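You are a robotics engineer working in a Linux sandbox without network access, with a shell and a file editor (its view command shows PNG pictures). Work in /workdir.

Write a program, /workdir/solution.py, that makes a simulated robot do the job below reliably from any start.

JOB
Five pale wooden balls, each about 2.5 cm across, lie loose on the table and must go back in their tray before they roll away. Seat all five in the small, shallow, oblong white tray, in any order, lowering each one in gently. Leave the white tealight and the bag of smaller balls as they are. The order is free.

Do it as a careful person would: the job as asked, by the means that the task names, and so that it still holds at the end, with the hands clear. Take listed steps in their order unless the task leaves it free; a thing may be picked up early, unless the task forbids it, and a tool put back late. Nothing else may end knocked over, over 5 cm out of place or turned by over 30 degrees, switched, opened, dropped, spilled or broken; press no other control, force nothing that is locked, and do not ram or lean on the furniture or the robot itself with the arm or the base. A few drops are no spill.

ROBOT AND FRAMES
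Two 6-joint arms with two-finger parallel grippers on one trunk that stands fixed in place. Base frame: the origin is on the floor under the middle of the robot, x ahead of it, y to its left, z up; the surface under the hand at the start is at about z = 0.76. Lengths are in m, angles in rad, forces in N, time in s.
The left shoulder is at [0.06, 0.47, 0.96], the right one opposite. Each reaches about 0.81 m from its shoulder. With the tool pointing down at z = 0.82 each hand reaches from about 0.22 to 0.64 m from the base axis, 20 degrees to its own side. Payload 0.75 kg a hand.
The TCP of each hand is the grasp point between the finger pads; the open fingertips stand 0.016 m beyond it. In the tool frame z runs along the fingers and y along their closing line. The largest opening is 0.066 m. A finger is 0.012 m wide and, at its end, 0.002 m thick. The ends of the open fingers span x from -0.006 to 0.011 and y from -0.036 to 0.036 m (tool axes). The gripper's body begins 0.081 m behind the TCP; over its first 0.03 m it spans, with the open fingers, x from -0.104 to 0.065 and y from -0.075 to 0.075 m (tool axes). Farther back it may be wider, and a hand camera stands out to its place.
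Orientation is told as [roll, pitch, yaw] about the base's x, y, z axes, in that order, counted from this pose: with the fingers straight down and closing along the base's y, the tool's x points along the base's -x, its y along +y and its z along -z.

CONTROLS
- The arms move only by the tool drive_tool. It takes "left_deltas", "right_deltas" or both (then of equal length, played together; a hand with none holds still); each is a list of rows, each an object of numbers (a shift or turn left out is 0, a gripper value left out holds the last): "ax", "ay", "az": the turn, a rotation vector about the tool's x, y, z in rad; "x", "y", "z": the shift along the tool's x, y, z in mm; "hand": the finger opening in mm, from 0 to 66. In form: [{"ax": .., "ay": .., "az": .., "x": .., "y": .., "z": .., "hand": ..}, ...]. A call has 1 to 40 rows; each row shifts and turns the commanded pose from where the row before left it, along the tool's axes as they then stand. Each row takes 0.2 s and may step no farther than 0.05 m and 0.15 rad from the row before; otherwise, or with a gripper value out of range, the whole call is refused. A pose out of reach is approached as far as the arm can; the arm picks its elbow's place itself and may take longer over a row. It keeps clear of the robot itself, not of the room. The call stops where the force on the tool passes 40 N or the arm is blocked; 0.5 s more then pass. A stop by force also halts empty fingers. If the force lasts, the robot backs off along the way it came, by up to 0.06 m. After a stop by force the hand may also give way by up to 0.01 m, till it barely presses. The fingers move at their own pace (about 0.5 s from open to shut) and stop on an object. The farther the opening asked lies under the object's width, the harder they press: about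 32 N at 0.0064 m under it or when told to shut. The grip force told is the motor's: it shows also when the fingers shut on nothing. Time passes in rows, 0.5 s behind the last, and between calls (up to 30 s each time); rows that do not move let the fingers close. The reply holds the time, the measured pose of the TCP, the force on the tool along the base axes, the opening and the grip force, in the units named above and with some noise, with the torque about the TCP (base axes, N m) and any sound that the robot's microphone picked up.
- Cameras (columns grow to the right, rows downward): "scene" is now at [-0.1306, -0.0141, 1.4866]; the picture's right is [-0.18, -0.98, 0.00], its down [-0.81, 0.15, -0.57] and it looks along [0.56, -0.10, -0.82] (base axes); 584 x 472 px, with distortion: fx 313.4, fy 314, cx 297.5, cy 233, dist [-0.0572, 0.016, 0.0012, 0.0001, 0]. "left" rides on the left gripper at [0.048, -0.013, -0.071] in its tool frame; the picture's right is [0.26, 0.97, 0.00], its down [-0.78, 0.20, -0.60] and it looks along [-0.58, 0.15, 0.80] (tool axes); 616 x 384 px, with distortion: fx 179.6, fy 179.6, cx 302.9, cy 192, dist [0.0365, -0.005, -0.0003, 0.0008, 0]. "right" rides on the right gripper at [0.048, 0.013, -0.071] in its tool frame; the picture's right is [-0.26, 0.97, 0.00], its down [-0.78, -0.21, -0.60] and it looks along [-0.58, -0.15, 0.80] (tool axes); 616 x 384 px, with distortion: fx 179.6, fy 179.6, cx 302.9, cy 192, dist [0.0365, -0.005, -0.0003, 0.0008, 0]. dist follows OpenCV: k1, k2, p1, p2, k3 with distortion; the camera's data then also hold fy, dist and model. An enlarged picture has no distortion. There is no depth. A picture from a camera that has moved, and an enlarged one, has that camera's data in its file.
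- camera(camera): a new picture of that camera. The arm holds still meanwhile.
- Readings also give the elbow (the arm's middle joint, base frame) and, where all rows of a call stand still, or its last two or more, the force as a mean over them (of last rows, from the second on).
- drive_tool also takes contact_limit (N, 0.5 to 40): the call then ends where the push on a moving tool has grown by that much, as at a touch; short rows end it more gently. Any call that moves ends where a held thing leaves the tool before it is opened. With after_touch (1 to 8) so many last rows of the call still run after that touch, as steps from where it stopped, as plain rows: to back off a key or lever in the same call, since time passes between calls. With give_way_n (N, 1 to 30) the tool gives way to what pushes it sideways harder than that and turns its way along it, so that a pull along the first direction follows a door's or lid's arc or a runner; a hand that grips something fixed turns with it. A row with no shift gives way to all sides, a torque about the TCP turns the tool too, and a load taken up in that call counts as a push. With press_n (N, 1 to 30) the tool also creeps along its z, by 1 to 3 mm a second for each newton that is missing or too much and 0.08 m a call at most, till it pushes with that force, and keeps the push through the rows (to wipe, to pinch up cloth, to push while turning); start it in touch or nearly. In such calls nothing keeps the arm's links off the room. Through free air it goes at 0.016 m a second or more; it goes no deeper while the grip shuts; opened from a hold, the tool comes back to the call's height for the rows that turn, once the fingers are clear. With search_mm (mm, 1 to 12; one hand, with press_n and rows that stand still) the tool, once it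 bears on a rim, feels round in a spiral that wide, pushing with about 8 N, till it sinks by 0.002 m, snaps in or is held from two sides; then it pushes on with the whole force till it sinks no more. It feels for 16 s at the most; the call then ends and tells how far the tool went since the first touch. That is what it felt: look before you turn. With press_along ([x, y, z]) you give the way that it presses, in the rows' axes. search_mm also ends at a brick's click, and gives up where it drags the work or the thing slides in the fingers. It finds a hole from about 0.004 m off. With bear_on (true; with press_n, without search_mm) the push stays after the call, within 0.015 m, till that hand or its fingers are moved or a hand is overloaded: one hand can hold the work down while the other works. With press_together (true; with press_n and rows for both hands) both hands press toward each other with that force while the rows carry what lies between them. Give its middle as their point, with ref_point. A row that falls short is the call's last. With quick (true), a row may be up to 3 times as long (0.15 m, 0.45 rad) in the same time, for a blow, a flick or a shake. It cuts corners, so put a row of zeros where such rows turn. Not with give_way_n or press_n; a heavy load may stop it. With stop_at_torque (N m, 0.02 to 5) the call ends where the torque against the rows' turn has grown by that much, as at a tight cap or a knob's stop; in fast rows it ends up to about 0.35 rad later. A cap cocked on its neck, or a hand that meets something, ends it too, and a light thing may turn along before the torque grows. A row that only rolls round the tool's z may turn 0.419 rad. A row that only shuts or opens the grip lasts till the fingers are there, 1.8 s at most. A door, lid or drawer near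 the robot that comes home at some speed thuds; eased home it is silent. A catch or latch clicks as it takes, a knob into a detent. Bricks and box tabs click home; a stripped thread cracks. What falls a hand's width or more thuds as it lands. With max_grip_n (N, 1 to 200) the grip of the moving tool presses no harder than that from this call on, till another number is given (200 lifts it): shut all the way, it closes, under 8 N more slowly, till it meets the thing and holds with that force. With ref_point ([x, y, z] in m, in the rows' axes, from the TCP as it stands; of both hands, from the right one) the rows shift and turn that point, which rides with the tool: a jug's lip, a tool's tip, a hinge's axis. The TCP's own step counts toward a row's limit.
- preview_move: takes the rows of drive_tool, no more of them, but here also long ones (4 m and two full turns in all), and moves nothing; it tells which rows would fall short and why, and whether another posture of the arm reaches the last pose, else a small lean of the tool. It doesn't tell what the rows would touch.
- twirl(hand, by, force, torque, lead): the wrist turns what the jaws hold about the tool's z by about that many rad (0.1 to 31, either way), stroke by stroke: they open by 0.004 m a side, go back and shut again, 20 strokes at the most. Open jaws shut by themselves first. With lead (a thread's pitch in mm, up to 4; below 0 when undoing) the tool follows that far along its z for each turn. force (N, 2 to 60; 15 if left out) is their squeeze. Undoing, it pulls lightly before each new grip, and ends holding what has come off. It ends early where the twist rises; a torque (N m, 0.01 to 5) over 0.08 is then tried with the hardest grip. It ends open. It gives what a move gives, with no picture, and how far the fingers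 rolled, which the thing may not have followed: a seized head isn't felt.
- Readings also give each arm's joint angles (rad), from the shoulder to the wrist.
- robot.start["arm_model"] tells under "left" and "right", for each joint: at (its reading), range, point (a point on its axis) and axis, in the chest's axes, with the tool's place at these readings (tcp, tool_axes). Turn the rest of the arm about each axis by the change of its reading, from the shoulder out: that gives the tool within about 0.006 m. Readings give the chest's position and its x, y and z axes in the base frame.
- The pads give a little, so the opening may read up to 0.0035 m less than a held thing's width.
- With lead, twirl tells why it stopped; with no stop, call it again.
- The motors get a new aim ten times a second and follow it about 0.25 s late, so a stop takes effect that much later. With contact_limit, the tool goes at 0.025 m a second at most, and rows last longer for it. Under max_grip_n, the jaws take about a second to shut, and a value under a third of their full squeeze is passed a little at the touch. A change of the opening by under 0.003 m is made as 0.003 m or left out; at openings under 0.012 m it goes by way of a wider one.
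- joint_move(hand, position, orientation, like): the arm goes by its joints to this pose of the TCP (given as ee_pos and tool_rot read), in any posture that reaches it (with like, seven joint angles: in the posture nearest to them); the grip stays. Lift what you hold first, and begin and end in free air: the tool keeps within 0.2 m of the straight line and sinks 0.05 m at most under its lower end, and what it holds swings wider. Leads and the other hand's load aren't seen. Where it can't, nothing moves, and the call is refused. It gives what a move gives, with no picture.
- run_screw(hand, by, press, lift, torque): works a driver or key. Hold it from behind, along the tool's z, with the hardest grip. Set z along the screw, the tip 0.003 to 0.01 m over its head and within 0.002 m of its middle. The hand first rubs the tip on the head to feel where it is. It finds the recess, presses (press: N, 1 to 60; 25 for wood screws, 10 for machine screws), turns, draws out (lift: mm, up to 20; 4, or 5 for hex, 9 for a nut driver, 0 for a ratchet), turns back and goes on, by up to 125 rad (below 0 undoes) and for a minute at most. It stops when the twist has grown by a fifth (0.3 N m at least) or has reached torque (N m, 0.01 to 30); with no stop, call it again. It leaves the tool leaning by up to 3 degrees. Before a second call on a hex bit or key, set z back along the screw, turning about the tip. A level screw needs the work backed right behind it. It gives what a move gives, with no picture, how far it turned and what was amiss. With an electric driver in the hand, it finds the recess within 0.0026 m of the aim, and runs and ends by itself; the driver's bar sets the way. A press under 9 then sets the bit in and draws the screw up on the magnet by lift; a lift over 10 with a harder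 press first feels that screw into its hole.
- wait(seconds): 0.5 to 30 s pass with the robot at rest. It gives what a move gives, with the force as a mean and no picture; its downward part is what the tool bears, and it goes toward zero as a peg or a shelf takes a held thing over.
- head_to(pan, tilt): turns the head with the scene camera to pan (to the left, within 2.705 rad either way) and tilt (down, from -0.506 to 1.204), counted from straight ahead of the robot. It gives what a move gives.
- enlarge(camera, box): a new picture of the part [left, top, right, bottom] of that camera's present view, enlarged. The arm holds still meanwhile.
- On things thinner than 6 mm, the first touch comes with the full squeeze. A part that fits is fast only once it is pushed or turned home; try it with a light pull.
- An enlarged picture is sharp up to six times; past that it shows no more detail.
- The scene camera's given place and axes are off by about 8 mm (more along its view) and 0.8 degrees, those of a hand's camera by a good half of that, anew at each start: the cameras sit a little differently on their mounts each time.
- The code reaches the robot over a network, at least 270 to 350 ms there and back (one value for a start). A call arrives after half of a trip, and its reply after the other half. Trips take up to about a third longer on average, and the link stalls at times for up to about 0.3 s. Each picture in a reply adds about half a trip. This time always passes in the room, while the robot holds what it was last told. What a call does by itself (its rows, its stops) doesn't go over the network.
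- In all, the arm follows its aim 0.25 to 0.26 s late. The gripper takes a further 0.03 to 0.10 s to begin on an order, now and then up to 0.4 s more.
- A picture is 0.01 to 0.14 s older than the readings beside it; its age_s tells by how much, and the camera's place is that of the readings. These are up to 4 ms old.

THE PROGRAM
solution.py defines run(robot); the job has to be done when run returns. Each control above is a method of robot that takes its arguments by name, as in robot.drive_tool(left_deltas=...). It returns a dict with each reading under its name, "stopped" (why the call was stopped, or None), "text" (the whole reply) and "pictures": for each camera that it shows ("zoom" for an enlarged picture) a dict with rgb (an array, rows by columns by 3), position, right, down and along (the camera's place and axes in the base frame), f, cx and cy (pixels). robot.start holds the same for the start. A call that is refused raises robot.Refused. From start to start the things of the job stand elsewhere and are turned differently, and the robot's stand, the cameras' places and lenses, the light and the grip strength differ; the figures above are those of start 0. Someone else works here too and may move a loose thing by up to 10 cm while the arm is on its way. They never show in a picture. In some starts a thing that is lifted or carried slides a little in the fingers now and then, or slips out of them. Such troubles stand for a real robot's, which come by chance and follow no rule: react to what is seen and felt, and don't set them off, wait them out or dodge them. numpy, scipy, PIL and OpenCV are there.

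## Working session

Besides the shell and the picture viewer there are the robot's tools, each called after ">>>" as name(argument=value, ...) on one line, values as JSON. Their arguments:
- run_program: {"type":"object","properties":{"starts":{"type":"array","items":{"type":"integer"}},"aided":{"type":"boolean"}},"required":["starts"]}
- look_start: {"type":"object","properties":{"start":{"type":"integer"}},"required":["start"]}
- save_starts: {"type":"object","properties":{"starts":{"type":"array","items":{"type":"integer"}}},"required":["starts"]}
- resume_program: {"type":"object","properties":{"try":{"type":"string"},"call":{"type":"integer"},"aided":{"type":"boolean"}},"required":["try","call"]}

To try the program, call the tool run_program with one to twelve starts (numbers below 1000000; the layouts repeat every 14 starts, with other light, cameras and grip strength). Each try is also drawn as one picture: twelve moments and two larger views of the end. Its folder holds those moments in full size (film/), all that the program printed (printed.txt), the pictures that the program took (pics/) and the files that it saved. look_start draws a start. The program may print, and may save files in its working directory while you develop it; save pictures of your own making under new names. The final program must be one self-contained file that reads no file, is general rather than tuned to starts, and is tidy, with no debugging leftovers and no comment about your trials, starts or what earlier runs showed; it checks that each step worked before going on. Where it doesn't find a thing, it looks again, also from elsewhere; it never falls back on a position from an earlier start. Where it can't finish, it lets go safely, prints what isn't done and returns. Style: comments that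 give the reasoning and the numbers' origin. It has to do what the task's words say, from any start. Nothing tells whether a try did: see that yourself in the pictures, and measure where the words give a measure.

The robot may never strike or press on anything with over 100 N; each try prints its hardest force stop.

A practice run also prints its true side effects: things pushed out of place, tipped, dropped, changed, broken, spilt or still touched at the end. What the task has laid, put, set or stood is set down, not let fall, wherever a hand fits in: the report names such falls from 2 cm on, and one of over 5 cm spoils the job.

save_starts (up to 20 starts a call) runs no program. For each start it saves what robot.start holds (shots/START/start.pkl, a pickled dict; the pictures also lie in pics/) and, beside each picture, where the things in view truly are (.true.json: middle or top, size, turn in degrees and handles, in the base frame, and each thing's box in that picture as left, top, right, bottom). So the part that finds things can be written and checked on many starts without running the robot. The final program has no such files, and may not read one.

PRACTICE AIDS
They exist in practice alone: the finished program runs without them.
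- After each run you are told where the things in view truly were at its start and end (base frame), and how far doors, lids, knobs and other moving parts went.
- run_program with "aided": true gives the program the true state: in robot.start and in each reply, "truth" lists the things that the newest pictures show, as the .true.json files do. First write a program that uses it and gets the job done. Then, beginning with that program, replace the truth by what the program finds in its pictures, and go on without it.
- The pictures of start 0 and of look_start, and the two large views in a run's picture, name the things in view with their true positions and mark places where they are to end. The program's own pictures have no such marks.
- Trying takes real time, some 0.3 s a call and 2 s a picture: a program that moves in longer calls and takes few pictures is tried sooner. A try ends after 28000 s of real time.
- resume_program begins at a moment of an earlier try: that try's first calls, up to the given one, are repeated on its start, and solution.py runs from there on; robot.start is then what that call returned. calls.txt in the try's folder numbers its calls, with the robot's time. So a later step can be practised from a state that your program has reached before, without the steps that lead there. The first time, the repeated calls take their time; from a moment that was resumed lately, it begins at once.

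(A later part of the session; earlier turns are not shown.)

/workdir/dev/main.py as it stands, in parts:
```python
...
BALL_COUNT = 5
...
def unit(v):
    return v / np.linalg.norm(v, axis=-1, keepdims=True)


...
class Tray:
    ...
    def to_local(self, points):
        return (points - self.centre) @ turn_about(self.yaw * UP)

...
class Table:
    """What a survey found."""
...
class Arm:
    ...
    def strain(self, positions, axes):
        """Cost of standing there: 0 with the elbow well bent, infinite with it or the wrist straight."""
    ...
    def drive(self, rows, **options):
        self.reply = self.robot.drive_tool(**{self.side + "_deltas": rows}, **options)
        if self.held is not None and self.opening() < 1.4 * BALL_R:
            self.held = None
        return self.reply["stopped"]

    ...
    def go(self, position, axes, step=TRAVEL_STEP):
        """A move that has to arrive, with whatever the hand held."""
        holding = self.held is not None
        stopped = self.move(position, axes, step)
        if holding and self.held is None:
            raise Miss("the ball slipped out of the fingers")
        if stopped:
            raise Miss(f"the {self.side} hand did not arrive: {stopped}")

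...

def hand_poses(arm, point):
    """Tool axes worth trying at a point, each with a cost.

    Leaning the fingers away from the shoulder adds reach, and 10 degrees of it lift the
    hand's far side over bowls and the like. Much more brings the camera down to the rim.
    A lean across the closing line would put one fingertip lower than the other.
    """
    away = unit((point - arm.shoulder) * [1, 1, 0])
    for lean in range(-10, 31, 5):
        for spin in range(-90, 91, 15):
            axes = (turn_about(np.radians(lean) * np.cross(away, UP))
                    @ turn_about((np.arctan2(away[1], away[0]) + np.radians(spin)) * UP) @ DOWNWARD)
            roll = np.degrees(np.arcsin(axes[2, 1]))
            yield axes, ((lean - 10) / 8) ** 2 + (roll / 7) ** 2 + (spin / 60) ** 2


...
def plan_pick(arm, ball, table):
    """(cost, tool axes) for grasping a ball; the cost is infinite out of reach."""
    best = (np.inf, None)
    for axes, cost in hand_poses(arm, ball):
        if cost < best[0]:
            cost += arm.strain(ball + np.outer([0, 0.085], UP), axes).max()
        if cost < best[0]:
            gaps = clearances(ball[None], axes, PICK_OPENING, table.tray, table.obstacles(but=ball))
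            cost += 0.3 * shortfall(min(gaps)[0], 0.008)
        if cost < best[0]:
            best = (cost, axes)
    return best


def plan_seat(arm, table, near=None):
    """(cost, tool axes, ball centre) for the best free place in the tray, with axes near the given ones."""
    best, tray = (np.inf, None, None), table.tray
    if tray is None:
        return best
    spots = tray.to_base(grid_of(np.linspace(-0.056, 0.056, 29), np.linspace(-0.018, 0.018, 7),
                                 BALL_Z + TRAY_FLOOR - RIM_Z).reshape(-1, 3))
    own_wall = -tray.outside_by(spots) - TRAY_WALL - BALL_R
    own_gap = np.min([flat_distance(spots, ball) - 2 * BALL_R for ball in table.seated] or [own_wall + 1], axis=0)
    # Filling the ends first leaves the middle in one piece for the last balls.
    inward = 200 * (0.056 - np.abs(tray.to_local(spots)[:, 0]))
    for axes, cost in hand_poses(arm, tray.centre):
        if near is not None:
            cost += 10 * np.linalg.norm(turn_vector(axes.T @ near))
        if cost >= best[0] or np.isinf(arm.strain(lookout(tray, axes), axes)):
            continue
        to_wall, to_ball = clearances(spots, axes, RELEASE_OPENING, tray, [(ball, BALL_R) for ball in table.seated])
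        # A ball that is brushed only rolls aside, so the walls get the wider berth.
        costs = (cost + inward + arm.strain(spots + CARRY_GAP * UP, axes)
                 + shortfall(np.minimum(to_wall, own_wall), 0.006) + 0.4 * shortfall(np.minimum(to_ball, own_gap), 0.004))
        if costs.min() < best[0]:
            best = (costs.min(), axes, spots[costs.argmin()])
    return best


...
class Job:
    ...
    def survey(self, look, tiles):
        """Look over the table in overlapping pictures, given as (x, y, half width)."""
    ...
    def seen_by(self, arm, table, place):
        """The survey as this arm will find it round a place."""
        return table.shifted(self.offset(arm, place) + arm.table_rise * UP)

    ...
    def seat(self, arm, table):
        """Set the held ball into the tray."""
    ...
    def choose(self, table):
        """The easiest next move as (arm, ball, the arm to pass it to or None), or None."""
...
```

```bash
cd /workdir && sed -n 820,1300p dev/main.py; cat dev/footer.py; cat dev/build.sh
```

```text
        score, tealight = max(tealights, key=lambda found: found[0])
        if score > 0.5:
            table.tealight = tealight
        return table

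    def offset(self, arm, place):
        """How far from the head camera's place this arm will find a thing, by the nearest landmark."""
        known = [(flat_distance(place, at) + (0 if by is arm else 0.15), shift) for by, at, shift in self.landmarks]
        return min(reversed(known), key=lambda mark: mark[0])[1] if known else np.zeros(3)

    def seen_by(self, arm, table, place):
        """The survey as this arm will find it round a place."""
        return table.shifted(self.offset(arm, place) + arm.table_rise * UP)

    # -- picking

    def sight_ball(self, arm, expected, reach):
        """The ball nearest to where one is expected, by the hand's camera."""
        balls = find_balls(arm.look(expected, 1.6 * (reach + BALL_R)), expected, reach, slack=0.2)
        if not balls:
            raise Miss("the ball is no longer where it was")
        return min((ball.centre for ball in balls), key=lambda centre: flat_distance(centre, expected))

    def approach(self, arm, place, table):
        """Come down to 3.5 cm over a ball, and learn the twist on the way. Returns where the ball is."""
        expected = ball = place + self.offset(arm, place)
        axes = plan_pick(arm, ball, table.shifted(ball - place))[1]
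        if axes is None:
            raise Miss("the ball is out of reach")
        # The first view is taken from 3 cm to the side, so that the views show the twist
        # about all three axes. Unmeasured, it and the head camera can add up to 5 cm.
        aside = 0.03 * unit(np.cross(ball - arm.shoulder, UP)) * arm.outward
        sightings = []
        for away, reach in ((0.085 * UP + aside, 0.055), (0.07 * UP, 0.018), (0.035 * UP, 0.012)):
            arm.go(grasp_point(ball, axes) + away, axes, SINK_STEP if sightings else TRAVEL_STEP)
            ball = self.sight_ball(arm, ball, reach)
            position, true_axes = arm.pose()
            sightings.append((*arm.reading(), (ball - position) @ true_axes))
        arm.learn_twist(sightings)
        position, true_axes = arm.pose()
        ball = position + true_axes @ sightings[-1][2]
        # The head camera is off by up to 3 cm, but by much the same at neighbouring places.
        if flat_distance(ball, expected) > (0.02 if self.landmarks else 0.04):
            raise Miss("the ball has been moved")
        return ball

    def pick(self, arm, place, table):
        """Grasp the ball that the survey shows at a place, and lift it."""
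        if not arm.calibrated:
            arm.calibrate()
        arm.open_to(PICK_OPENING)
        ball = self.approach(arm, place, table)
        axes = plan_pick(arm, ball, table.shifted(ball - place))[1]
        if axes is None:
            raise Miss("the ball is out of reach")
        for _ in range(3):
            if arm.pose()[0][2] < ball[2] + 0.02 or np.linalg.norm(turn_vector(arm.pose()[1].T @ axes)) > 0.04:
                arm.go(grasp_point(ball, axes) + 0.045 * UP, axes, 2 * SINK_STEP)
            # At 26 mm the tips are still above the ball; at 12 mm they stand on both sides of it.
            for height, step in ((0.026, SINK_STEP), (0.012, SINK_STEP), (0, GENTLE_STEP)):
                arm.go(grasp_point(ball, axes) + height * UP, axes, step)
                ball = self.sight_ball(arm, ball, 0.012)
            position, true_axes = arm.pose()
            # The pads are 13 mm wide there. Along y the closing fingers centre the ball.
            if (np.abs((grasp_point(ball, axes) - position) @ true_axes) < [0.0025, 0.003, 0.002]).all():
                break
        else:
            raise Miss("the fingers could not be centred on the ball")
        arm.table_rise = ball[2] - BALL_Z
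        self.landmarks.append((arm, place, (ball - place) * [1, 1, 0]))
        arm.drive([{"hand": 0}], max_grip_n=GRIP_N)
        if not 1.6 * BALL_R < arm.opening() < 2.2 * BALL_R:  # the pads give by up to 3.5 mm
            arm.open_to(PICK_OPENING)
            raise Miss("the fingers did not close on the ball")
        arm.held = (ball - position) @ true_axes * [1, 0, 1]

    # -- setting down

    def carry(self, arm, over, axes):
        """Bring the held ball over a point, low and slowly, so that it has little way to fall."""
        z = BALL_Z + arm.table_rise + CARRY_GAP
        position, now = arm.pose()
        low = z - (position + now @ arm.held)[2]
        if low > 0.006:
            arm.go(position + low * UP, now, SINK_STEP)
        arm.go(np.array([over[0], over[1], z]) - axes @ arm.held, axes, CARRY_STEP)

    def check_held(self, arm):
        """See where the ball sits in the fingers now: it may have slid."""
        ball = fit_ball(arm.view(arm.held, 0.03), arm.held)
        if ball is not None and ball.arc > 0.3 and np.linalg.norm(ball.centre - arm.held) < 0.012:
            arm.held = ball.centre * [1, 0, 1]

    def lower(self, arm, centre, axes, opening):
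        """Lower the held ball till it rests with its centre there, let go and rise."""
        self.check_held(arm)
        # If a fingertip is lower than the ball's underside, it is the tip that lands.
        tips = finger_points(opening, TIP_Z - arm.held[2]) @ axes.T
        landing = centre + max(-tips[:, 2].min() - BALL_R, 0) * UP - axes @ arm.held
        arm.go(landing + 0.027 * UP, axes, SINK_STEP)  # lined up just above the rim
        # The force reading is mostly friction, so a touch is told by the hand staying behind.
        # The soft joints make about a newton of each mm, so short steps keep it light.
        for height, behind in ((0.017, 0.006), (0.008, 0.006), (-0.002, 0.002), (-0.005, 0.002), (-0.008, 0.002)):
            arm.go(landing + height * UP, axes, GENTLE_STEP)
            above = arm.pose()[0][2] - landing[2]
            if above - height > behind:
                arm.drive([row((above - height) * UP @ arm.reading()[1])])  # take the push back
                break
        if above > 0.01:
            raise Miss("something is in the way under the ball")
        position = arm.pose()[0]
        arm.open_to(opening)
        for height in (0.01, 0.04):
            arm.move(position + height * UP, axes, SINK_STEP)

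    def sight_tray(self, arm, expected, reach):
        """The tray by the hand's camera, the balls seen in it, and whether an end and a long side were clear."""
        position, axes = arm.pose()
        ball = position + axes @ arm.held
        view = arm.look(ball + axes @ [0.03, 0, 0.02], 0.11)
        tray, clear = fit_tray(view, expected, reach)
        seated = [place for place in balls_by_tray(view, tray) if tray.outside_by(place) < 0]
        return tray, seated, clear

    def seat(self, arm, table):
        """Set the held ball into the tray."""
        around = table.tray and self.seen_by(arm, table, table.tray.centre)
        axes = around and plan_seat(arm, around)[1]
        if axes is None:
            raise Miss("the tray is out of sight or reach")
        self.carry(arm, lookout(around.tray, axes), axes)
        tray, near, clear = self.sight_tray(arm, around.tray, 0.05)
        if not clear.all():
            raise Miss("the tray is no longer where it was")
        if flat_distance(tray.centre, around.tray.centre) < 0.015:
            self.landmarks.append((arm, table.tray.centre, (tray.centre - table.tray.centre) * [1, 1, 0]))
        # The fingers hide the tray's far part; there the survey tells where the balls are.
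        surveyed = [tray.to_base(table.tray.to_local(ball)) for ball in table.seated]
        seated = near + [ball for ball in surveyed if all(flat_distance(ball, other) > BALL_R for other in near)]
        _, axes, spot = plan_seat(arm, Table(tray, seated=seated), axes)
        if axes is None:
            raise Miss("the tray is out of reach")
        self.carry(arm, spot, axes)
        again, _, clear = self.sight_tray(arm, tray, 0.007)
        if not clear.any():
            raise Miss("the tray is no longer where it was")
        # Lengthwise and across, only what was clearly seen corrects the place.
        local = tray.to_local(spot)
        local[:2] += clear * (tray.to_local(again.to_base(local)) - local)[:2]
        spot = tray.to_base(local)
        spot[2] = BALL_Z + arm.table_rise + TRAY_FLOOR
        self.lower(arm, spot, axes, RELEASE_OPENING)

    def rest(self, arm, taker, table):
        """Set the held ball down on a free part of the table."""
        axes, spot = plan_rest(arm, taker, table)
        if axes is None:
            raise Miss("there is no free place for the ball")
        spot = spot + self.offset(arm, spot) + arm.table_rise * UP
        self.carry(arm, spot, axes)
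        self.lower(arm, spot, axes, PICK_OPENING)

    def deliver(self, arm, taker, table):
        """Bring the held ball into the tray or to a taker, and failing that onto the table."""
        for attempt in range(4):
            try:
                if attempt:
                    # Carry it out of the head camera's way, but stay over the table, and look again.
                    aside = np.array([0.34, np.clip(arm.pose()[0][1] + 0.25 * arm.outward, -0.5, 0.36), BALL_Z])
                    self.carry(arm, aside, min(hand_poses(arm, aside), key=lambda pose: pose[1])[0])
                    table = self.survey(self.look_by_head, FRONT_TILES)
                if taker is None and attempt < 2:
                    return self.seat(arm, table)
                return self.rest(arm, taker or arm, table)
            except Miss as miss:
                if arm.held is None:
                    raise
                print(f"Looking again: {miss}.")
        raise Miss("the ball could not be set down")

    def let_go(self, arm):
        """The last resort for a held ball: sink till something bears it, and open."""
        position, axes = arm.pose()
        arm.drive([row(-GENTLE_STEP * UP @ axes)] * int((position[2] - BALL_Z + 0.03) / GENTLE_STEP), contact_limit=12)
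        arm.ways[:] = 0
        arm.open_to(RELEASE_OPENING)

    # -- the whole

    def choose(self, table):
        """The easiest next move as (arm, ball, the arm to pass it to or None), or None."""
        if table.tray is None:
            return None
        seat_cost = {arm: plan_seat(arm, self.seen_by(arm, table, table.tray.centre))[0] for arm in self.arms}
        options = []
        for arm, other in (self.arms, self.arms[::-1]):
            for index, ball in enumerate(table.loose):
                failed = sum(by is arm and flat_distance(ball, at) < 0.02 for by, at in self.failures)
                if failed >= 3:
                    continue
                around = self.seen_by(arm, table, ball)
                cost = plan_pick(arm, around.loose[index], around)[0] + 15 * failed
                options.append((cost + seat_cost[arm], arm, ball, None))
                # Passing a ball on means grasping it twice, so it has to be clearly easier.
                if seat_cost[other] < seat_cost[arm]:
                    options.append((cost + seat_cost[other] + 12, arm, ball, other))
        best = min(options, key=lambda option: option[0], default=(np.inf,))
        return best[1:] if np.isfinite(best[0]) else None

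    def next_move(self):
        """Survey ever more thoroughly till the job is seen to be done or there is a move to make."""
        for look, tiles in ((self.look_by_head, FRONT_TILES), (self.look_by_head, FINE_TILES),
                            (self.look_by_hand, FINE_TILES)):
            table = self.survey(look, tiles)
            if len(table.seated) >= BALL_COUNT:
                break
            move = self.choose(table)
            if move:
                return table, move
        return table, None

    def run(self):
        for arm in self.arms:
            arm.park()
        self.robot.head_to(pan=0.0, tilt=0.95)  # the table's front lies across the picture's middle
        self.head = View(self.robot.camera(camera="scene")["pictures"]["scene"])
        for moves_left in range(4 * BALL_COUNT, -1, -1):
            table, move = self.next_move()
            if move is None or not moves_left:
                break
            arm, ball, taker = move
            try:
                self.pick(arm, ball, table)
                table.loose = [other for other in table.loose if other is not ball]
                self.deliver(arm, taker, table)
            except (Miss, self.robot.Refused) as miss:
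                print(f"Trying again: {miss}.")
                self.failures.append((arm, ball))
                self.landmarks.clear()  # one of them may be what misled the hand
                if arm.held is not None:
                    self.let_go(arm)
            arm.park()
        if len(table.seated) >= BALL_COUNT:
            print("All five balls lie in the tray.")
        elif table.tray is None:
            print("Not done: the tray was not found.")
        else:
            print(f"Not done: {len(table.seated)} of the five balls are seen in the tray, "
                  f"and {len(table.loose)} on the table could not be moved there.")


def run(robot):
    Job(robot).run()


# ======================= development logging =======================
import pickle as _pk, sys as _sys, traceback as _tb
_VIEWS = []; _TRUTH = {}; _LINES = []
np.set_printoptions(precision=4, suppress=True, linewidth=200)
def _say(*a):
    _LINES.append(' '.join(str(x) for x in a))
_print = print
def print(*a):
    _say('PRINT', *a)
class _Spy:
    def __init__(s, r): s._r = r; s.start = r.start; s.Refused = r.Refused; s.n = 0; s.note(r.start)
    def note(s, x):
        _TRUTH['raw'] = x.get('truth')
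        if x.get('truth'):
            _TRUTH['balls'] = [t['centre'] for t in x['truth'] if t['name'] == 'large wooden ball']
            for t in x['truth']:
                if t['name'] in ('ball tray', 'tealight'): _TRUTH[t['name']] = (t['centre'], t['yaw'])
    def __getattr__(s, name):
        def f(**k):
            x = getattr(s._r, name)(**k); s.n += 1; _TRUTH['n'] = s.n; s.note(x)
            if s.n > 520: raise RuntimeError('too many calls')
            if name == 'drive_tool':
                h = 'left' if 'left_deltas' in k else 'right'
                who = [fr.name for fr in _tb.extract_stack()[:-1] if fr.name not in ('drive', 'move', 'go', 'g')][-1]
                extra = [l for l in x['text'].split('\n') if 'sound' in l or 'heard' in l]
                _say('   ', s.n, x['clock'], who, h, len(k[h + '_deltas']), x[h + '_ee_pos'], 'F%.0f' % np.linalg.norm(x[h + '_wrist_force']), x[h + '_gripper_width'], x[h + '_grip_force'], ('STOP ' + x['stopped']) if x['stopped'] else '', *extra)
                pass
            return x
        return f
_vinit = View.__init__
def _vi(self, picture, position=None, axes=None):
    _vinit(self, picture, position, axes)
    names = [fr.name for fr in _tb.extract_stack()[:-1] if fr.name != 'g']
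    p = {k: v for k, v in picture.items() if k != 'rgb'}
    self.rec = dict(pic=p, png=cv2.imencode('.png', np.asarray(picture['rgb']))[1], position=self.position, axes=self.axes, stack=names[-3:], truth=dict(_TRUTH), calls=[])
    _VIEWS.append(self.rec)
View.__init__ = _vi
def _plain(x):
    if isinstance(x, Tray): return dict(centre=x.centre, yaw=x.yaw)
    if isinstance(x, Sighting): return dict(centre=x.centre, arc=x.arc, seen=x.seen)
    if isinstance(x, (list, tuple)): return [_plain(y) for y in x]
    return x
def _recv(f):
    def g(view, *a, **k):
        r = f(view, *a, **k); view.rec['calls'].append((f.__name__, _plain(a), k, _plain(r))); return r
    return g
find_balls, search_tray, refine_tray, locate_camera, find_tealight = map(_recv, (find_balls, search_tray, refine_tray, locate_camera, find_tealight))
_look = Arm.look
def g(self, *a):
    v = _look(self, *a); v.rec.update(position=v.position, axes=v.axes, hidden=np.packbits(np.isnan(v.light)), tool=self.pose(), held=self.held, opening=self.opening(), side=self.side); return v
Arm.look = g
def _wrap(cls, name, show):
    f = getattr(cls, name)
    def g(self, *a, **k):
        r = f(self, *a, **k); _say(name, '[v%d]' % (len(_VIEWS) - 1), show(self, a, r)); return r
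    setattr(cls, name, g)
_mm = lambda v: (np.asarray(v) * 1000).round(1).tolist()
def _err(p):
    B = _TRUTH.get('balls')
    return _mm(min((p - b for b in np.array(B)), key=np.linalg.norm)) if B else ''
_wrap(Job, 'survey', lambda s, a, t: f"tray {t.tray and (_mm(t.tray.centre[:2]), round(float(np.degrees(t.tray.yaw)), 1))} loose {[_mm(b[:2]) for b in t.loose]} seated {[_mm(t.tray.to_local(b)[:2]) for b in t.seated]} tea {t.tealight}")
_wrap(Job, 'choose', lambda s, a, r: r and (r[0].side, _mm(r[1]), r[2] and r[2].side))
_wrap(Job, 'sight_ball', lambda s, a, r: None if r is None else f"{_mm(r)} vs expected {_mm(r - a[1])} tool {_mm((r - a[0].pose()[0]) @ a[0].pose()[1])} err {_err(r)} arcs {[(round(float(b['arc']), 2), round(float(b['seen']), 2)) for b in _VIEWS[-1]['calls'][-1][3]]}")
_wrap(Arm, 'learn_twist', lambda s, a, r: np.degrees(turn_vector(s.twist)).round(1))
_wrap(Arm, 'calibrate', lambda s, a, r: (s.side, s.calibrated, _mm(s.lens.position)))
_wrap(Job, 'check_held', lambda s, a, r: a[0].held is not None and _mm(a[0].held))
def _tr(s, a, r):
    c = [c for c in _VIEWS[-1]['calls'] if c[0] == 'refine_tray'][-1][3]
    T = _TRUTH.get('ball tray'); t = c[0]
    e = f"err {_mm(t['centre'] - T[0] - [0, 0, .012])} {(np.degrees(t['yaw']) - T[1] + 90) % 180 - 90:.1f}" if T else ''
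    return f"{r[2]} vs expected {_mm(t['centre'] - a[1].centre)} {np.degrees(t['yaw'] - a[1].yaw):.1f} {e} ev {[(len(x), round(float(np.mean(x)), 2) if len(x) else 0) for x in c[1]]} balls {r and [_mm(r[0].to_local(b)[:2]) for b in r[1]]}"
_wrap(Job, 'sight_tray', _tr)
_mv = Arm.move
def g(self, position, axes, *a):
    r = _mv(self, position, axes, *a); p, ax = self.pose()
    _LINES[-1] += f" | off {_mm(p - position)} {np.degrees(np.linalg.norm(turn_vector(ax.T @ axes))):.1f}"
    return r
Arm.move = g
_wrap(Job, 'lower', lambda s, a, r: f"at {_mm(a[1])} lean {np.degrees(np.arccos(-a[2][2, 2])):.0f} roll {np.degrees(np.arcsin(a[2][2, 1])):.0f}")
_run = run
def run(robot):
    try:
        _run(_Spy(robot))
    except Exception:
        _say('PRINT', _tb.format_exc())
    _pk.dump(_VIEWS, open('views.pkl', 'wb')); open('log.txt', 'w').write('\n'.join(_LINES) + '\n')
    for l in _LINES:
        if l.startswith('PRINT'): _print(l[6:])
cat /workdir/dev/main.py /workdir/dev/footer.py > /workdir/solution.py; python3 -m py_compile /workdir/solution.py
```

```bash
cd /workdir && cp dev/main.py dev/main_v3.py && python3 - <<'EOF'
import re
p='dev/main.py'
s=open(p).read()

def sub(a,b,n=1):
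    global s
    assert s.count(a)==n,(a,s.count(a))
    s=s.replace(a,b)

# 1. termination
sub('''            table = self.survey(look, tiles)
            if len(table.seated) >= BALL_COUNT:
                break
            move = self.choose(table)
            if move:
                return table, move
        return table, None
''','''            table = self.survey(look, tiles)
            move = self.choose(table)
            if move or len(table.seated) >= BALL_COUNT:
                break
        return table, move
''')

# 2. more lean for picks
sub('''def hand_poses(arm, point):
    """Tool axes worth trying at a point, each with a cost.

    Leaning the fingers away from the shoulder adds reach, and 10 degrees of it lift the
    hand's far side over bowls and the like. Much more brings the camera down to the rim.
    A lean across the closing line would put one fingertip lower than the other.
    """
    away = unit((point - arm.shoulder) * [1, 1, 0])
    for lean in range(-10, 31, 5):''','''def hand_poses(arm, point, most_lean=30):
    """Tool axes worth trying at a point, each with a cost.

    Leaning the fingers away from the shoulder adds reach, and 10 degrees of it lift the
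    hand's far side over bowls and the like. Over 30 bring the camera down to the tray's rim.
    A lean across the closing line would put one fingertip lower than the other.
    """
    away = unit((point - arm.shoulder) * [1, 1, 0])
    for lean in range(-10, most_lean + 1, 5):''')
sub('''    for axes, cost in hand_poses(arm, ball):
        if cost < best[0]:
            cost += arm.strain(ball''','''    for axes, cost in hand_poses(arm, ball, most_lean=40):
        if cost < best[0]:
            cost += arm.strain(ball''')

# 4. slip check after a stop
sub('''        stopped = self.move(position, axes, step)
        if holding and self.held is None:''','''        stopped = self.move(position, axes, step)
        if stopped and self.held is not None:
            self.drive([{"hand": 0}])  # if the ball is gone, the fingers now shut
        if holding and self.held is None:''')
open(p,'w').write(s)
EOF
ls runs | tail -20; df -h /workdir | tail -1; free -m; nproc
```

```text
008_start7
009_start5
010_start30
010_start31
010_start42
010_start52
010_start57
010_start7
011_start11
011_start16
011_start19
011_start20
011_start23
011_start25
011_start27
011_start32
011_start38
011_start40
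011_start41
011_start50
/dev/vda        252G  3.0G   79G   4% /
               total        used        free      shared  buff/cache   available
Mem:            3984         270        3806          13          62        3713
Swap:              0           0           0
2
```

```bash
cd /workdir && python3 - <<'EOF'
p='dev/main.py'
s=open(p).read()

def sub(a,b,n=1):
    global s
    assert s.count(a)==n,(a,s.count(a))
    s=s.replace(a,b)

sub('''def plan_seat(arm, table, near=None):
    """(cost, tool axes, ball centre) for the best free place in the tray, with axes near the given ones."""
''','''def plan_seat(arm, table, near=None, ends_first=True):
    """(cost, tool axes, ball centre) for the best free place in the tray, with axes near the given ones.

    Filling the ends first leaves the middle in one piece for the last balls, while the
    middle forgives more if the tray has been misjudged.
    """
''')
sub('''    # Filling the ends first leaves the middle in one piece for the last balls.
    inward = 200 * (0.056 - np.abs(tray.to_local(spots)[:, 0]))
''','''    along = np.abs(tray.to_local(spots)[:, 0])
    order = 200 * (along.max() - along if ends_first else along)
''')
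sub('''        costs = (cost + inward + arm.strain''','''        costs = (cost + order + arm.strain''')
sub('''    def seat(self, arm, table):
        """Set the held ball into the tray."""
        around = table.tray and self.seen_by(arm, table, table.tray.centre)
        axes = around and plan_seat(arm, around)[1]
''','''    def seat(self, arm, table, ends_first):
        """Set the held ball into the tray."""
        around = table.tray and self.seen_by(arm, table, table.tray.centre)
        axes = around and plan_seat(arm, around, ends_first=ends_first)[1]
''')
sub('''plan_seat(arm, Table(tray, seated=seated), axes)''','''plan_seat(arm, Table(tray, seated=seated), axes, ends_first)''')
sub('''                    return self.seat(arm, table)
''','''                    return self.seat(arm, table, ends_first=attempt == 0)
''')
open(p,'w').write(s)
EOF
sh dev/build.sh && echo built
```

```text
built
```

>>> run_program(starts=[32,20,60,61,62,63,64,65], aided=true)

```text
start 32: the program ran to its end; ended at 351 s after 210 calls; force stops 0; side effects: none; picture: runs/012_start32/film.png
truly, at the start (base frame, m): large wooden ball middle [0.457, 0.055, 0.772], turned 128.0 degrees; ball tray middle [0.429, -0.186, 0.772], turned 17.0 degrees; large wooden ball middle [0.288, 0.074, 0.772], turned 81.0 degrees; large wooden ball middle [0.482, -0.278, 0.772], turned -111.0 degrees; large wooden ball middle [0.299, -0.31, 0.772], turned -9.0 degrees; large wooden ball middle [0.324, 0.021, 0.772], turned 85.0 degrees; turntable plate middle [0.628, -0.342, 0.782], turned to 0.0 degrees (shut 0.0, open 360.0); tealight middle [0.285, -0.262, 0.768], turned -90.0 degrees; round wooden plaque middle [0.55, -0.55, 0.766], turned -70.0 degrees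; flared bowl middle [0.64, -0.01, 0.807], turned -90.0 degrees; ribbed bowl middle [0.638, 0.202, 0.804], turned -90.0 degrees; black can trigger middle [0.721, 0.113, 0.96], turned to -0.0 degrees (shut 0.0, open 17.0); bag of wooden balls middle [0.646, 0.222, 0.776], its own corners [[0.58, 0.18, 0.774], [0.643, 0.145, 0.77], [0.707, 0.253, 0.802], [0.643, 0.289, 0.805]], 86% lying open; outlet switch middle [0.672, -0.611, 0.798], turned to 14.0 degrees (shut -14.0, open 14.0); black spray paint can middle [0.726, 0.082, 0.874], turned -81.0 degrees; sanding block middle [0.545, -0.685, 0.775], turned -15.0 degrees
truly, at the end (base frame, m): large wooden ball middle [0.419, -0.196, 0.776], turned 125.0 degrees; ball tray middle [0.432, -0.191, 0.772], turned 17.0 degrees; large wooden ball middle [0.47, -0.194, 0.776], turned 111.0 degrees; large wooden ball middle [0.482, -0.169, 0.776], turned -114.0 degrees; large wooden ball middle [0.403, -0.222, 0.776], turned 38.0 degrees; large wooden ball middle [0.381, -0.201, 0.776], turned 46.0 degrees; tealight middle [0.285, -0.262, 0.768], turned -90.0 degrees; round wooden plaque middle [0.55, -0.55, 0.766], turned -70.0 degrees; sanding block middle [0.545, -0.685, 0.775], turned -15.0 degrees; turntable plate middle [0.628, -0.342, 0.782], turned to 0.0 degrees (shut 0.0, open 360.0); outlet switch middle [0.672, -0.611, 0.798], turned to 14.0 degrees (shut -14.0, open 14.0)
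truly, parts that move: turntable plate turns from 0 (shut) to 360 (open) degrees: 0 at the start, 0 to 0 on the way, 0 at the end; black can trigger turns from 0 (shut) to 17 (open) degrees: -0 at the start, -0 to -0 on the way, -0 at the end; outlet switch turns from -14 (shut) to 14 (open) degrees: 14 at the start, 14 to 14 on the way, 14 at the end; loaded glue stick slides from 0 (shut) to 100 (open) mm: 30 at the start, 30 to 30 on the way, 30 at the end
All five balls lie in the tray.

start 20: the program ran to its end; ended at 329 s after 201 calls; force stops 0; side effects: none; picture: runs/012_start20/film.png
truly, at the start (base frame, m): large wooden ball middle [0.325, -0.089, 0.772], turned 170.0 degrees; ball tray middle [0.433, -0.069, 0.772], turned -170.0 degrees; large wooden ball middle [0.338, 0.124, 0.772], turned -70.0 degrees; large wooden ball middle [0.452, -0.384, 0.772], turned 32.0 degrees; large wooden ball middle [0.364, -0.449, 0.772], turned 29.0 degrees; large wooden ball middle [0.298, 0.041, 0.772], turned -111.0 degrees; tealight middle [0.285, -0.242, 0.768], turned -90.0 degrees; turntable plate middle [0.628, -0.342, 0.782], turned to 0.0 degrees (shut 0.0, open 360.0); round wooden plaque middle [0.55, -0.55, 0.766], turned -70.0 degrees; flared bowl middle [0.64, -0.01, 0.807], turned -90.0 degrees
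truly, at the end (base frame, m): large wooden ball middle [0.466, -0.078, 0.776], turned -154.0 degrees; ball tray middle [0.43, -0.072, 0.772], turned -172.0 degrees; large wooden ball middle [0.446, -0.06, 0.776], turned -86.0 degrees; large wooden ball middle [0.487, -0.057, 0.776], turned 52.0 degrees; large wooden ball middle [0.409, -0.069, 0.776], turned 71.0 degrees; large wooden ball middle [0.379, -0.076, 0.776], turned -160.0 degrees; tealight middle [0.285, -0.242, 0.768], turned -90.0 degrees; round wooden plaque middle [0.55, -0.55, 0.766], turned -70.0 degrees; sanding block middle [0.545, -0.685, 0.775], turned -15.0 degrees; turntable plate middle [0.628, -0.342, 0.782], turned to 0.0 degrees (shut 0.0, open 360.0); outlet switch middle [0.672, -0.61, 0.798], turned to 14.0 degrees (shut -14.0, open 14.0)
truly, parts that move: turntable plate turns from 0 (shut) to 360 (open) degrees: 0 at the start, 0 to 0 on the way, 0 at the end; outlet switch turns from -14 (shut) to 14 (open) degrees: 14 at the start, 14 to 14 on the way, 14 at the end; wire stand turns from 0 (shut) to 60 (open) degrees: -0 at the start, -0 to -0 on the way, -0 at the end; glue gun trigger turns from 0 (shut) to 18 (open) degrees: -0 at the start, -0 to -0 on the way, -0 at the end
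All five balls lie in the tray.

start 60: the program ran to its end; ended at 327 s after 201 calls; force stops 0; side effects: none; picture: runs/012_start60/film.png
truly, at the start (base frame, m): large wooden ball middle [0.457, 0.055, 0.772], turned 128.0 degrees; ball tray middle [0.429, -0.186, 0.772], turned 17.0 degrees; large wooden ball middle [0.288, 0.074, 0.772], turned 81.0 degrees; large wooden ball middle [0.482, -0.278, 0.772], turned -111.0 degrees; large wooden ball middle [0.299, -0.31, 0.772], turned -9.0 degrees; large wooden ball middle [0.324, 0.021, 0.772], turned 85.0 degrees; tealight middle [0.285, -0.262, 0.768], turned -90.0 degrees; turntable plate middle [0.628, -0.342, 0.782], turned to 0.0 degrees (shut 0.0, open 360.0); round wooden plaque middle [0.55, -0.55, 0.766], turned -70.0 degrees; flared bowl middle [0.64, -0.01, 0.807], turned -90.0 degrees
truly, at the end (base frame, m): large wooden ball middle [0.486, -0.198, 0.776], turned -174.0 degrees; ball tray middle [0.438, -0.194, 0.772], turned 17.0 degrees; large wooden ball middle [0.464, -0.182, 0.776], turned 35.0 degrees; large wooden ball middle [0.384, -0.205, 0.776], turned -115.0 degrees; large wooden ball middle [0.414, -0.204, 0.776], turned -51.0 degrees; large wooden ball middle [0.487, -0.17, 0.776], turned 40.0 degrees; tealight middle [0.285, -0.262, 0.768], turned -90.0 degrees; round wooden plaque middle [0.55, -0.55, 0.766], turned -70.0 degrees; sanding block middle [0.545, -0.685, 0.775], turned -15.0 degrees; turntable plate middle [0.628, -0.342, 0.782], turned to 0.0 degrees (shut 0.0, open 360.0); outlet switch middle [0.672, -0.611, 0.798], turned to 14.0 degrees (shut -14.0, open 14.0)
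truly, parts that move: turntable plate turns from 0 (shut) to 360 (open) degrees: 0 at the start, 0 to 0 on the way, 0 at the end; outlet switch turns from -14 (shut) to 14 (open) degrees: 14 at the start, 14 to 14 on the way, 14 at the end; black can trigger turns from 0 (shut) to 17 (open) degrees: -0 at the start, -0 to -0 on the way, -0 at the end; wire stand turns from 0 (shut) to 60 (open) degrees: -0 at the start, -0 to -0 on the way, -0 at the end; glue gun trigger turns from 0 (shut) to 18 (open) degrees: -0 at the start, -0 to -0 on the way, -0 at the end; loaded glue stick slides from 0 (shut) to 100 (open) mm: 30 at the start, 30 to 30 on the way, 30 at the end
All five balls lie in the tray.

start 61: the program ran to its end; ended at 335 s after 203 calls; force stops 0; side effects: none; picture: runs/012_start61/film.png
truly, at the start (base frame, m): large wooden ball middle [0.477, 0.149, 0.772], turned -23.0 degrees; ball tray middle [0.449, 0.002, 0.772], turned 98.0 degrees; large wooden ball middle [0.379, 0.173, 0.772], turned 131.0 degrees; large wooden ball middle [0.431, -0.241, 0.772], turned 48.0 degrees; large wooden ball middle [0.38, -0.313, 0.772], turned -67.0 degrees; large wooden ball middle [0.351, -0.051, 0.772], turned -39.0 degrees; tealight middle [0.354, -0.14, 0.768], turned -90.0 degrees; flared bowl middle [0.64, -0.01, 0.807], turned -90.0 degrees; turntable plate middle [0.628, -0.342, 0.782], turned to 0.0 degrees (shut 0.0, open 360.0)
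truly, at the end (base frame, m): large wooden ball middle [0.45, 0.025, 0.776], turned -34.0 degrees; ball tray middle [0.448, -0.006, 0.772], turned 99.0 degrees; large wooden ball middle [0.438, 0.052, 0.776], turned 88.0 degrees; large wooden ball middle [0.439, -0.036, 0.776], turned 22.0 degrees; large wooden ball middle [0.45, -0.012, 0.776], turned -45.0 degrees; large wooden ball middle [0.463, -0.05, 0.776], turned -7.0 degrees; round wooden plaque middle [0.55, -0.55, 0.766], turned -70.0 degrees; sanding block middle [0.545, -0.685, 0.775], turned -15.0 degrees; turntable plate middle [0.628, -0.342, 0.782], turned to 0.0 degrees (shut 0.0, open 360.0); tealight middle [0.354, -0.14, 0.768], turned -90.0 degrees; outlet switch middle [0.672, -0.61, 0.798], turned to 14.0 degrees (shut -14.0, open 14.0)
truly, parts that move: turntable plate turns from 0 (shut) to 360 (open) degrees: 0 at the start, 0 to 0 on the way, 0 at the end; outlet switch turns from -14 (shut) to 14 (open) degrees: 14 at the start, 14 to 14 on the way, 14 at the end; wire stand turns from 0 (shut) to 60 (open) degrees: -0 at the start, -0 to -0 on the way, -0 at the end; glue gun trigger turns from 0 (shut) to 18 (open) degrees: -0 at the start, -0 to -0 on the way, -0 at the end
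All five balls lie in the tray.

start 62: the program ran to its end; ended at 452 s after 265 calls; force stops 0; side effects: none; picture: runs/012_start62/film.png
truly, at the start (base frame, m): large wooden ball middle [0.325, -0.089, 0.772], turned 170.0 degrees; ball tray middle [0.433, -0.069, 0.772], turned -170.0 degrees; large wooden ball middle [0.338, 0.124, 0.772], turned -70.0 degrees; large wooden ball middle [0.452, -0.384, 0.772], turned 32.0 degrees; large wooden ball middle [0.364, -0.449, 0.772], turned 29.0 degrees; large wooden ball middle [0.298, 0.041, 0.772], turned -111.0 degrees; tealight middle [0.285, -0.242, 0.768], turned -90.0 degrees; flared bowl middle [0.64, -0.01, 0.807], turned -90.0 degrees; ribbed bowl middle [0.638, 0.202, 0.804], turned -90.0 degrees; black can trigger middle [0.721, 0.113, 0.96], turned to -0.0 degrees (shut 0.0, open 17.0); black spray paint can middle [0.726, 0.082, 0.874], turned -81.0 degrees; bag of wooden balls middle [0.646, 0.222, 0.776], its own corners [[0.58, 0.18, 0.774], [0.643, 0.145, 0.77], [0.707, 0.253, 0.802], [0.643, 0.289, 0.805]], 86% lying open; turntable plate middle [0.628, -0.342, 0.782], turned to 0.0 degrees (shut 0.0, open 360.0); round wooden plaque middle [0.55, -0.55, 0.766], turned -70.0 degrees
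truly, at the end (base frame, m): large wooden ball middle [0.394, -0.097, 0.776], turned -124.0 degrees; ball tray middle [0.424, -0.076, 0.772], turned -170.0 degrees; large wooden ball middle [0.426, -0.066, 0.776], turned -89.0 degrees; large wooden ball middle [0.478, -0.059, 0.776], turned 65.0 degrees; large wooden ball middle [0.459, -0.084, 0.776], turned 116.0 degrees; large wooden ball middle [0.38, -0.075, 0.776], turned -161.0 degrees; tealight middle [0.285, -0.242, 0.768], turned -90.0 degrees; round wooden plaque middle [0.55, -0.55, 0.766], turned -70.0 degrees; sanding block middle [0.545, -0.685, 0.775], turned -15.0 degrees; turntable plate middle [0.628, -0.342, 0.782], turned to 0.0 degrees (shut 0.0, open 360.0); outlet switch middle [0.672, -0.611, 0.798], turned to 14.0 degrees (shut -14.0, open 14.0)
truly, parts that move: black can trigger turns from 0 (shut) to 17 (open) degrees: -0 at the start, -0 to -0 on the way, -0 at the end; turntable plate turns from 0 (shut) to 360 (open) degrees: 0 at the start, 0 to 0 on the way, 0 at the end; outlet switch turns from -14 (shut) to 14 (open) degrees: 14 at the start, 14 to 14 on the way, 14 at the end; wire stand turns from 0 (shut) to 60 (open) degrees: -0 at the start, -0 to -0 on the way, -0 at the end; glue gun trigger turns from 0 (shut) to 18 (open) degrees: -0 at the start, -0 to -0 on the way, -0 at the end
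Looking again: the tray is no longer where it was.
Looking again: the tray is no longer where it was.
Looking again: the tray is no longer where it was.
All five balls lie in the tray.

start 63: the program ran to its end; ended at 394 s after 231 calls; force stops 0; side effects: none; picture: runs/012_start63/film.png
truly, at the start (base frame, m): large wooden ball middle [0.471, -0.053, 0.772], turned 105.0 degrees; ball tray middle [0.409, -0.139, 0.772], turned 14.0 degrees; large wooden ball middle [0.452, 0.164, 0.772], turned -38.0 degrees; large wooden ball middle [0.492, -0.307, 0.772], turned 54.0 degrees; large wooden ball middle [0.352, -0.405, 0.772], turned -42.0 degrees; large wooden ball middle [0.327, 0.037, 0.772], turned 47.0 degrees; tealight middle [0.349, -0.24, 0.768], turned -90.0 degrees; ribbed bowl middle [0.638, 0.102, 0.804], turned -90.0 degrees; flared bowl middle [0.64, -0.11, 0.807], turned -90.0 degrees; turntable plate middle [0.628, -0.442, 0.782], turned to 0.0 degrees (shut 0.0, open 360.0); bag of wooden balls middle [0.646, 0.122, 0.776], its own corners [[0.58, 0.08, 0.774], [0.643, 0.045, 0.77], [0.707, 0.153, 0.802], [0.643, 0.189, 0.805]], 86% lying open; black can trigger middle [0.721, 0.013, 0.96], turned to -0.0 degrees (shut 0.0, open 17.0); black spray paint can middle [0.726, -0.018, 0.874], turned -81.0 degrees
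truly, at the end (base frame, m): large wooden ball middle [0.391, -0.142, 0.776], turned 105.0 degrees; ball tray middle [0.412, -0.139, 0.772], turned 15.0 degrees; large wooden ball middle [0.38, -0.167, 0.776], turned -11.0 degrees; large wooden ball middle [0.36, -0.147, 0.776], turned 58.0 degrees; large wooden ball middle [0.43, -0.134, 0.776], turned -12.0 degrees; large wooden ball middle [0.463, -0.127, 0.776], turned 14.0 degrees; tealight middle [0.349, -0.24, 0.768], turned -90.0 degrees; round wooden plaque middle [0.55, -0.65, 0.766], turned -70.0 degrees; turntable plate middle [0.628, -0.442, 0.782], turned to 0.0 degrees (shut 0.0, open 360.0); sanding block middle [0.545, -0.785, 0.775], turned -15.0 degrees
truly, parts that move: turntable plate turns from 0 (shut) to 360 (open) degrees: 0 at the start, 0 to 0 on the way, 0 at the end; black can trigger turns from 0 (shut) to 17 (open) degrees: -0 at the start, -0 to -0 on the way, -0 at the end; wire stand turns from 0 (shut) to 60 (open) degrees: -0 at the start, -0 to -0 on the way, -0 at the end; glue gun trigger turns from 0 (shut) to 18 (open) degrees: -0 at the start, -0 to -0 on the way, -0 at the end; loaded glue stick slides from 0 (shut) to 100 (open) mm: 30 at the start, 30 to 30 on the way, 30 at the end; outlet switch turns from -14 (shut) to 14 (open) degrees: 14 at the start, 14 to 14 on the way, 14 at the end
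All five balls lie in the tray.

start 64: the program ran to its end; ended at 390 s after 241 calls; force stops 0; side effects: none; picture: runs/012_start64/film.png
truly, at the start (base frame, m): large wooden ball middle [0.459, 0.175, 0.772], turned 68.0 degrees; ball tray middle [0.413, 0.053, 0.772], turned 60.0 degrees; large wooden ball middle [0.429, 0.345, 0.772], turned 59.0 degrees; large wooden ball middle [0.445, -0.123, 0.772], turned -54.0 degrees; large wooden ball middle [0.295, -0.1, 0.772], turned -34.0 degrees; large wooden ball middle [0.27, 0.092, 0.772], turned -130.0 degrees; tealight middle [0.285, -0.031, 0.768], turned -90.0 degrees; flared bowl middle [0.64, -0.01, 0.807], turned -90.0 degrees; black can trigger middle [0.721, 0.113, 0.96], turned to -0.0 degrees (shut 0.0, open 17.0); black spray paint can middle [0.726, 0.082, 0.874], turned -81.0 degrees; ribbed bowl middle [0.638, 0.202, 0.804], turned -90.0 degrees; turntable plate middle [0.628, -0.342, 0.782], turned to 0.0 degrees (shut 0.0, open 360.0)
truly, at the end (base frame, m): large wooden ball middle [0.44, 0.095, 0.776], turned -5.0 degrees; ball tray middle [0.415, 0.05, 0.772], turned 60.0 degrees; large wooden ball middle [0.433, 0.067, 0.776], turned -1.0 degrees; large wooden ball middle [0.414, 0.089, 0.776], turned 3.0 degrees; large wooden ball middle [0.389, 0.006, 0.776], turned -36.0 degrees; large wooden ball middle [0.404, 0.033, 0.776], turned -150.0 degrees; round wooden plaque middle [0.55, -0.55, 0.766], turned -70.0 degrees; sanding block middle [0.545, -0.685, 0.775], turned -15.0 degrees; turntable plate middle [0.628, -0.342, 0.782], turned to 0.0 degrees (shut 0.0, open 360.0); outlet switch middle [0.672, -0.611, 0.798], turned to 14.0 degrees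 (shut -14.0, open 14.0)
truly, parts that move: black can trigger turns from 0 (shut) to 17 (open) degrees: -0 at the start, -0 to -0 on the way, -0 at the end; turntable plate turns from 0 (shut) to 360 (open) degrees: 0 at the start, 0 to 0 on the way, 0 at the end; outlet switch turns from -14 (shut) to 14 (open) degrees: 14 at the start, 14 to 14 on the way, 14 at the end; wire stand turns from 0 (shut) to 60 (open) degrees: -0 at the start, -0 to -0 on the way, -0 at the end; glue gun trigger turns from 0 (shut) to 18 (open) degrees: -0 at the start, -0 to -0 on the way, -0 at the end
All five balls lie in the tray.

start 65: the program ran to its end; ended at 348 s after 207 calls; force stops 0; side effects: none; picture: runs/012_start65/film.png
truly, at the start (base frame, m): large wooden ball middle [0.445, 0.066, 0.772], turned -30.0 degrees; ball tray middle [0.422, -0.05, 0.772], turned -90.0 degrees; large wooden ball middle [0.305, 0.221, 0.772], turned 158.0 degrees; large wooden ball middle [0.427, -0.163, 0.772], turned -174.0 degrees; large wooden ball middle [0.408, -0.218, 0.772], turned 113.0 degrees; large wooden ball middle [0.328, -0.014, 0.772], turned 52.0 degrees; tealight middle [0.322, -0.14, 0.768], turned -90.0 degrees; turntable plate middle [0.628, -0.342, 0.782], turned to 0.0 degrees (shut 0.0, open 360.0); flared bowl middle [0.64, -0.01, 0.807], turned -90.0 degrees; ribbed bowl middle [0.638, 0.202, 0.804], turned -90.0 degrees; black can trigger middle [0.721, 0.113, 0.96], turned to -0.0 degrees (shut 0.0, open 17.0); round wooden plaque middle [0.55, -0.55, 0.766], turned -70.0 degrees; bag of wooden balls middle [0.646, 0.223, 0.776], its own corners [[0.58, 0.18, 0.774], [0.643, 0.145, 0.77], [0.707, 0.253, 0.802],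 [0.643, 0.289, 0.805]], 86% lying open; black spray paint can middle [0.726, 0.083, 0.874], turned -81.0 degrees
truly, at the end (base frame, m): large wooden ball middle [0.425, -0.027, 0.776], turned -54.0 degrees; ball tray middle [0.416, -0.053, 0.772], turned -90.0 degrees; large wooden ball middle [0.423, -0.056, 0.776], turned 149.0 degrees; large wooden ball middle [0.397, -0.009, 0.776], turned 151.0 degrees; large wooden ball middle [0.426, 0.003, 0.776], turned 143.0 degrees; large wooden ball middle [0.42, -0.104, 0.776], turned 75.0 degrees; round wooden plaque middle [0.55, -0.55, 0.766], turned -70.0 degrees; sanding block middle [0.545, -0.685, 0.775], turned -15.0 degrees; tealight middle [0.322, -0.14, 0.768], turned -90.0 degrees; turntable plate middle [0.628, -0.342, 0.782], turned to 0.0 degrees (shut 0.0, open 360.0); outlet switch middle [0.672, -0.61, 0.798], turned to 14.0 degrees (shut -14.0, open 14.0)
truly, parts that move: turntable plate turns from 0 (shut) to 360 (open) degrees: 0 at the start, 0 to 0 on the way, 0 at the end; black can trigger turns from 0 (shut) to 17 (open) degrees: -0 at the start, -0 to -0 on the way, -0 at the end; outlet switch turns from -14 (shut) to 14 (open) degrees: 14 at the start, 14 to 14 on the way, 14 at the end; wire stand turns from 0 (shut) to 60 (open) degrees: -0 at the start, -0 to -0 on the way, -0 at the end; glue gun trigger turns from 0 (shut) to 18 (open) degrees: -0 at the start, -0 to -0 on the way, -0 at the end
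Looking again: the tray is no longer where it was.
All five balls lie in the tray.
```

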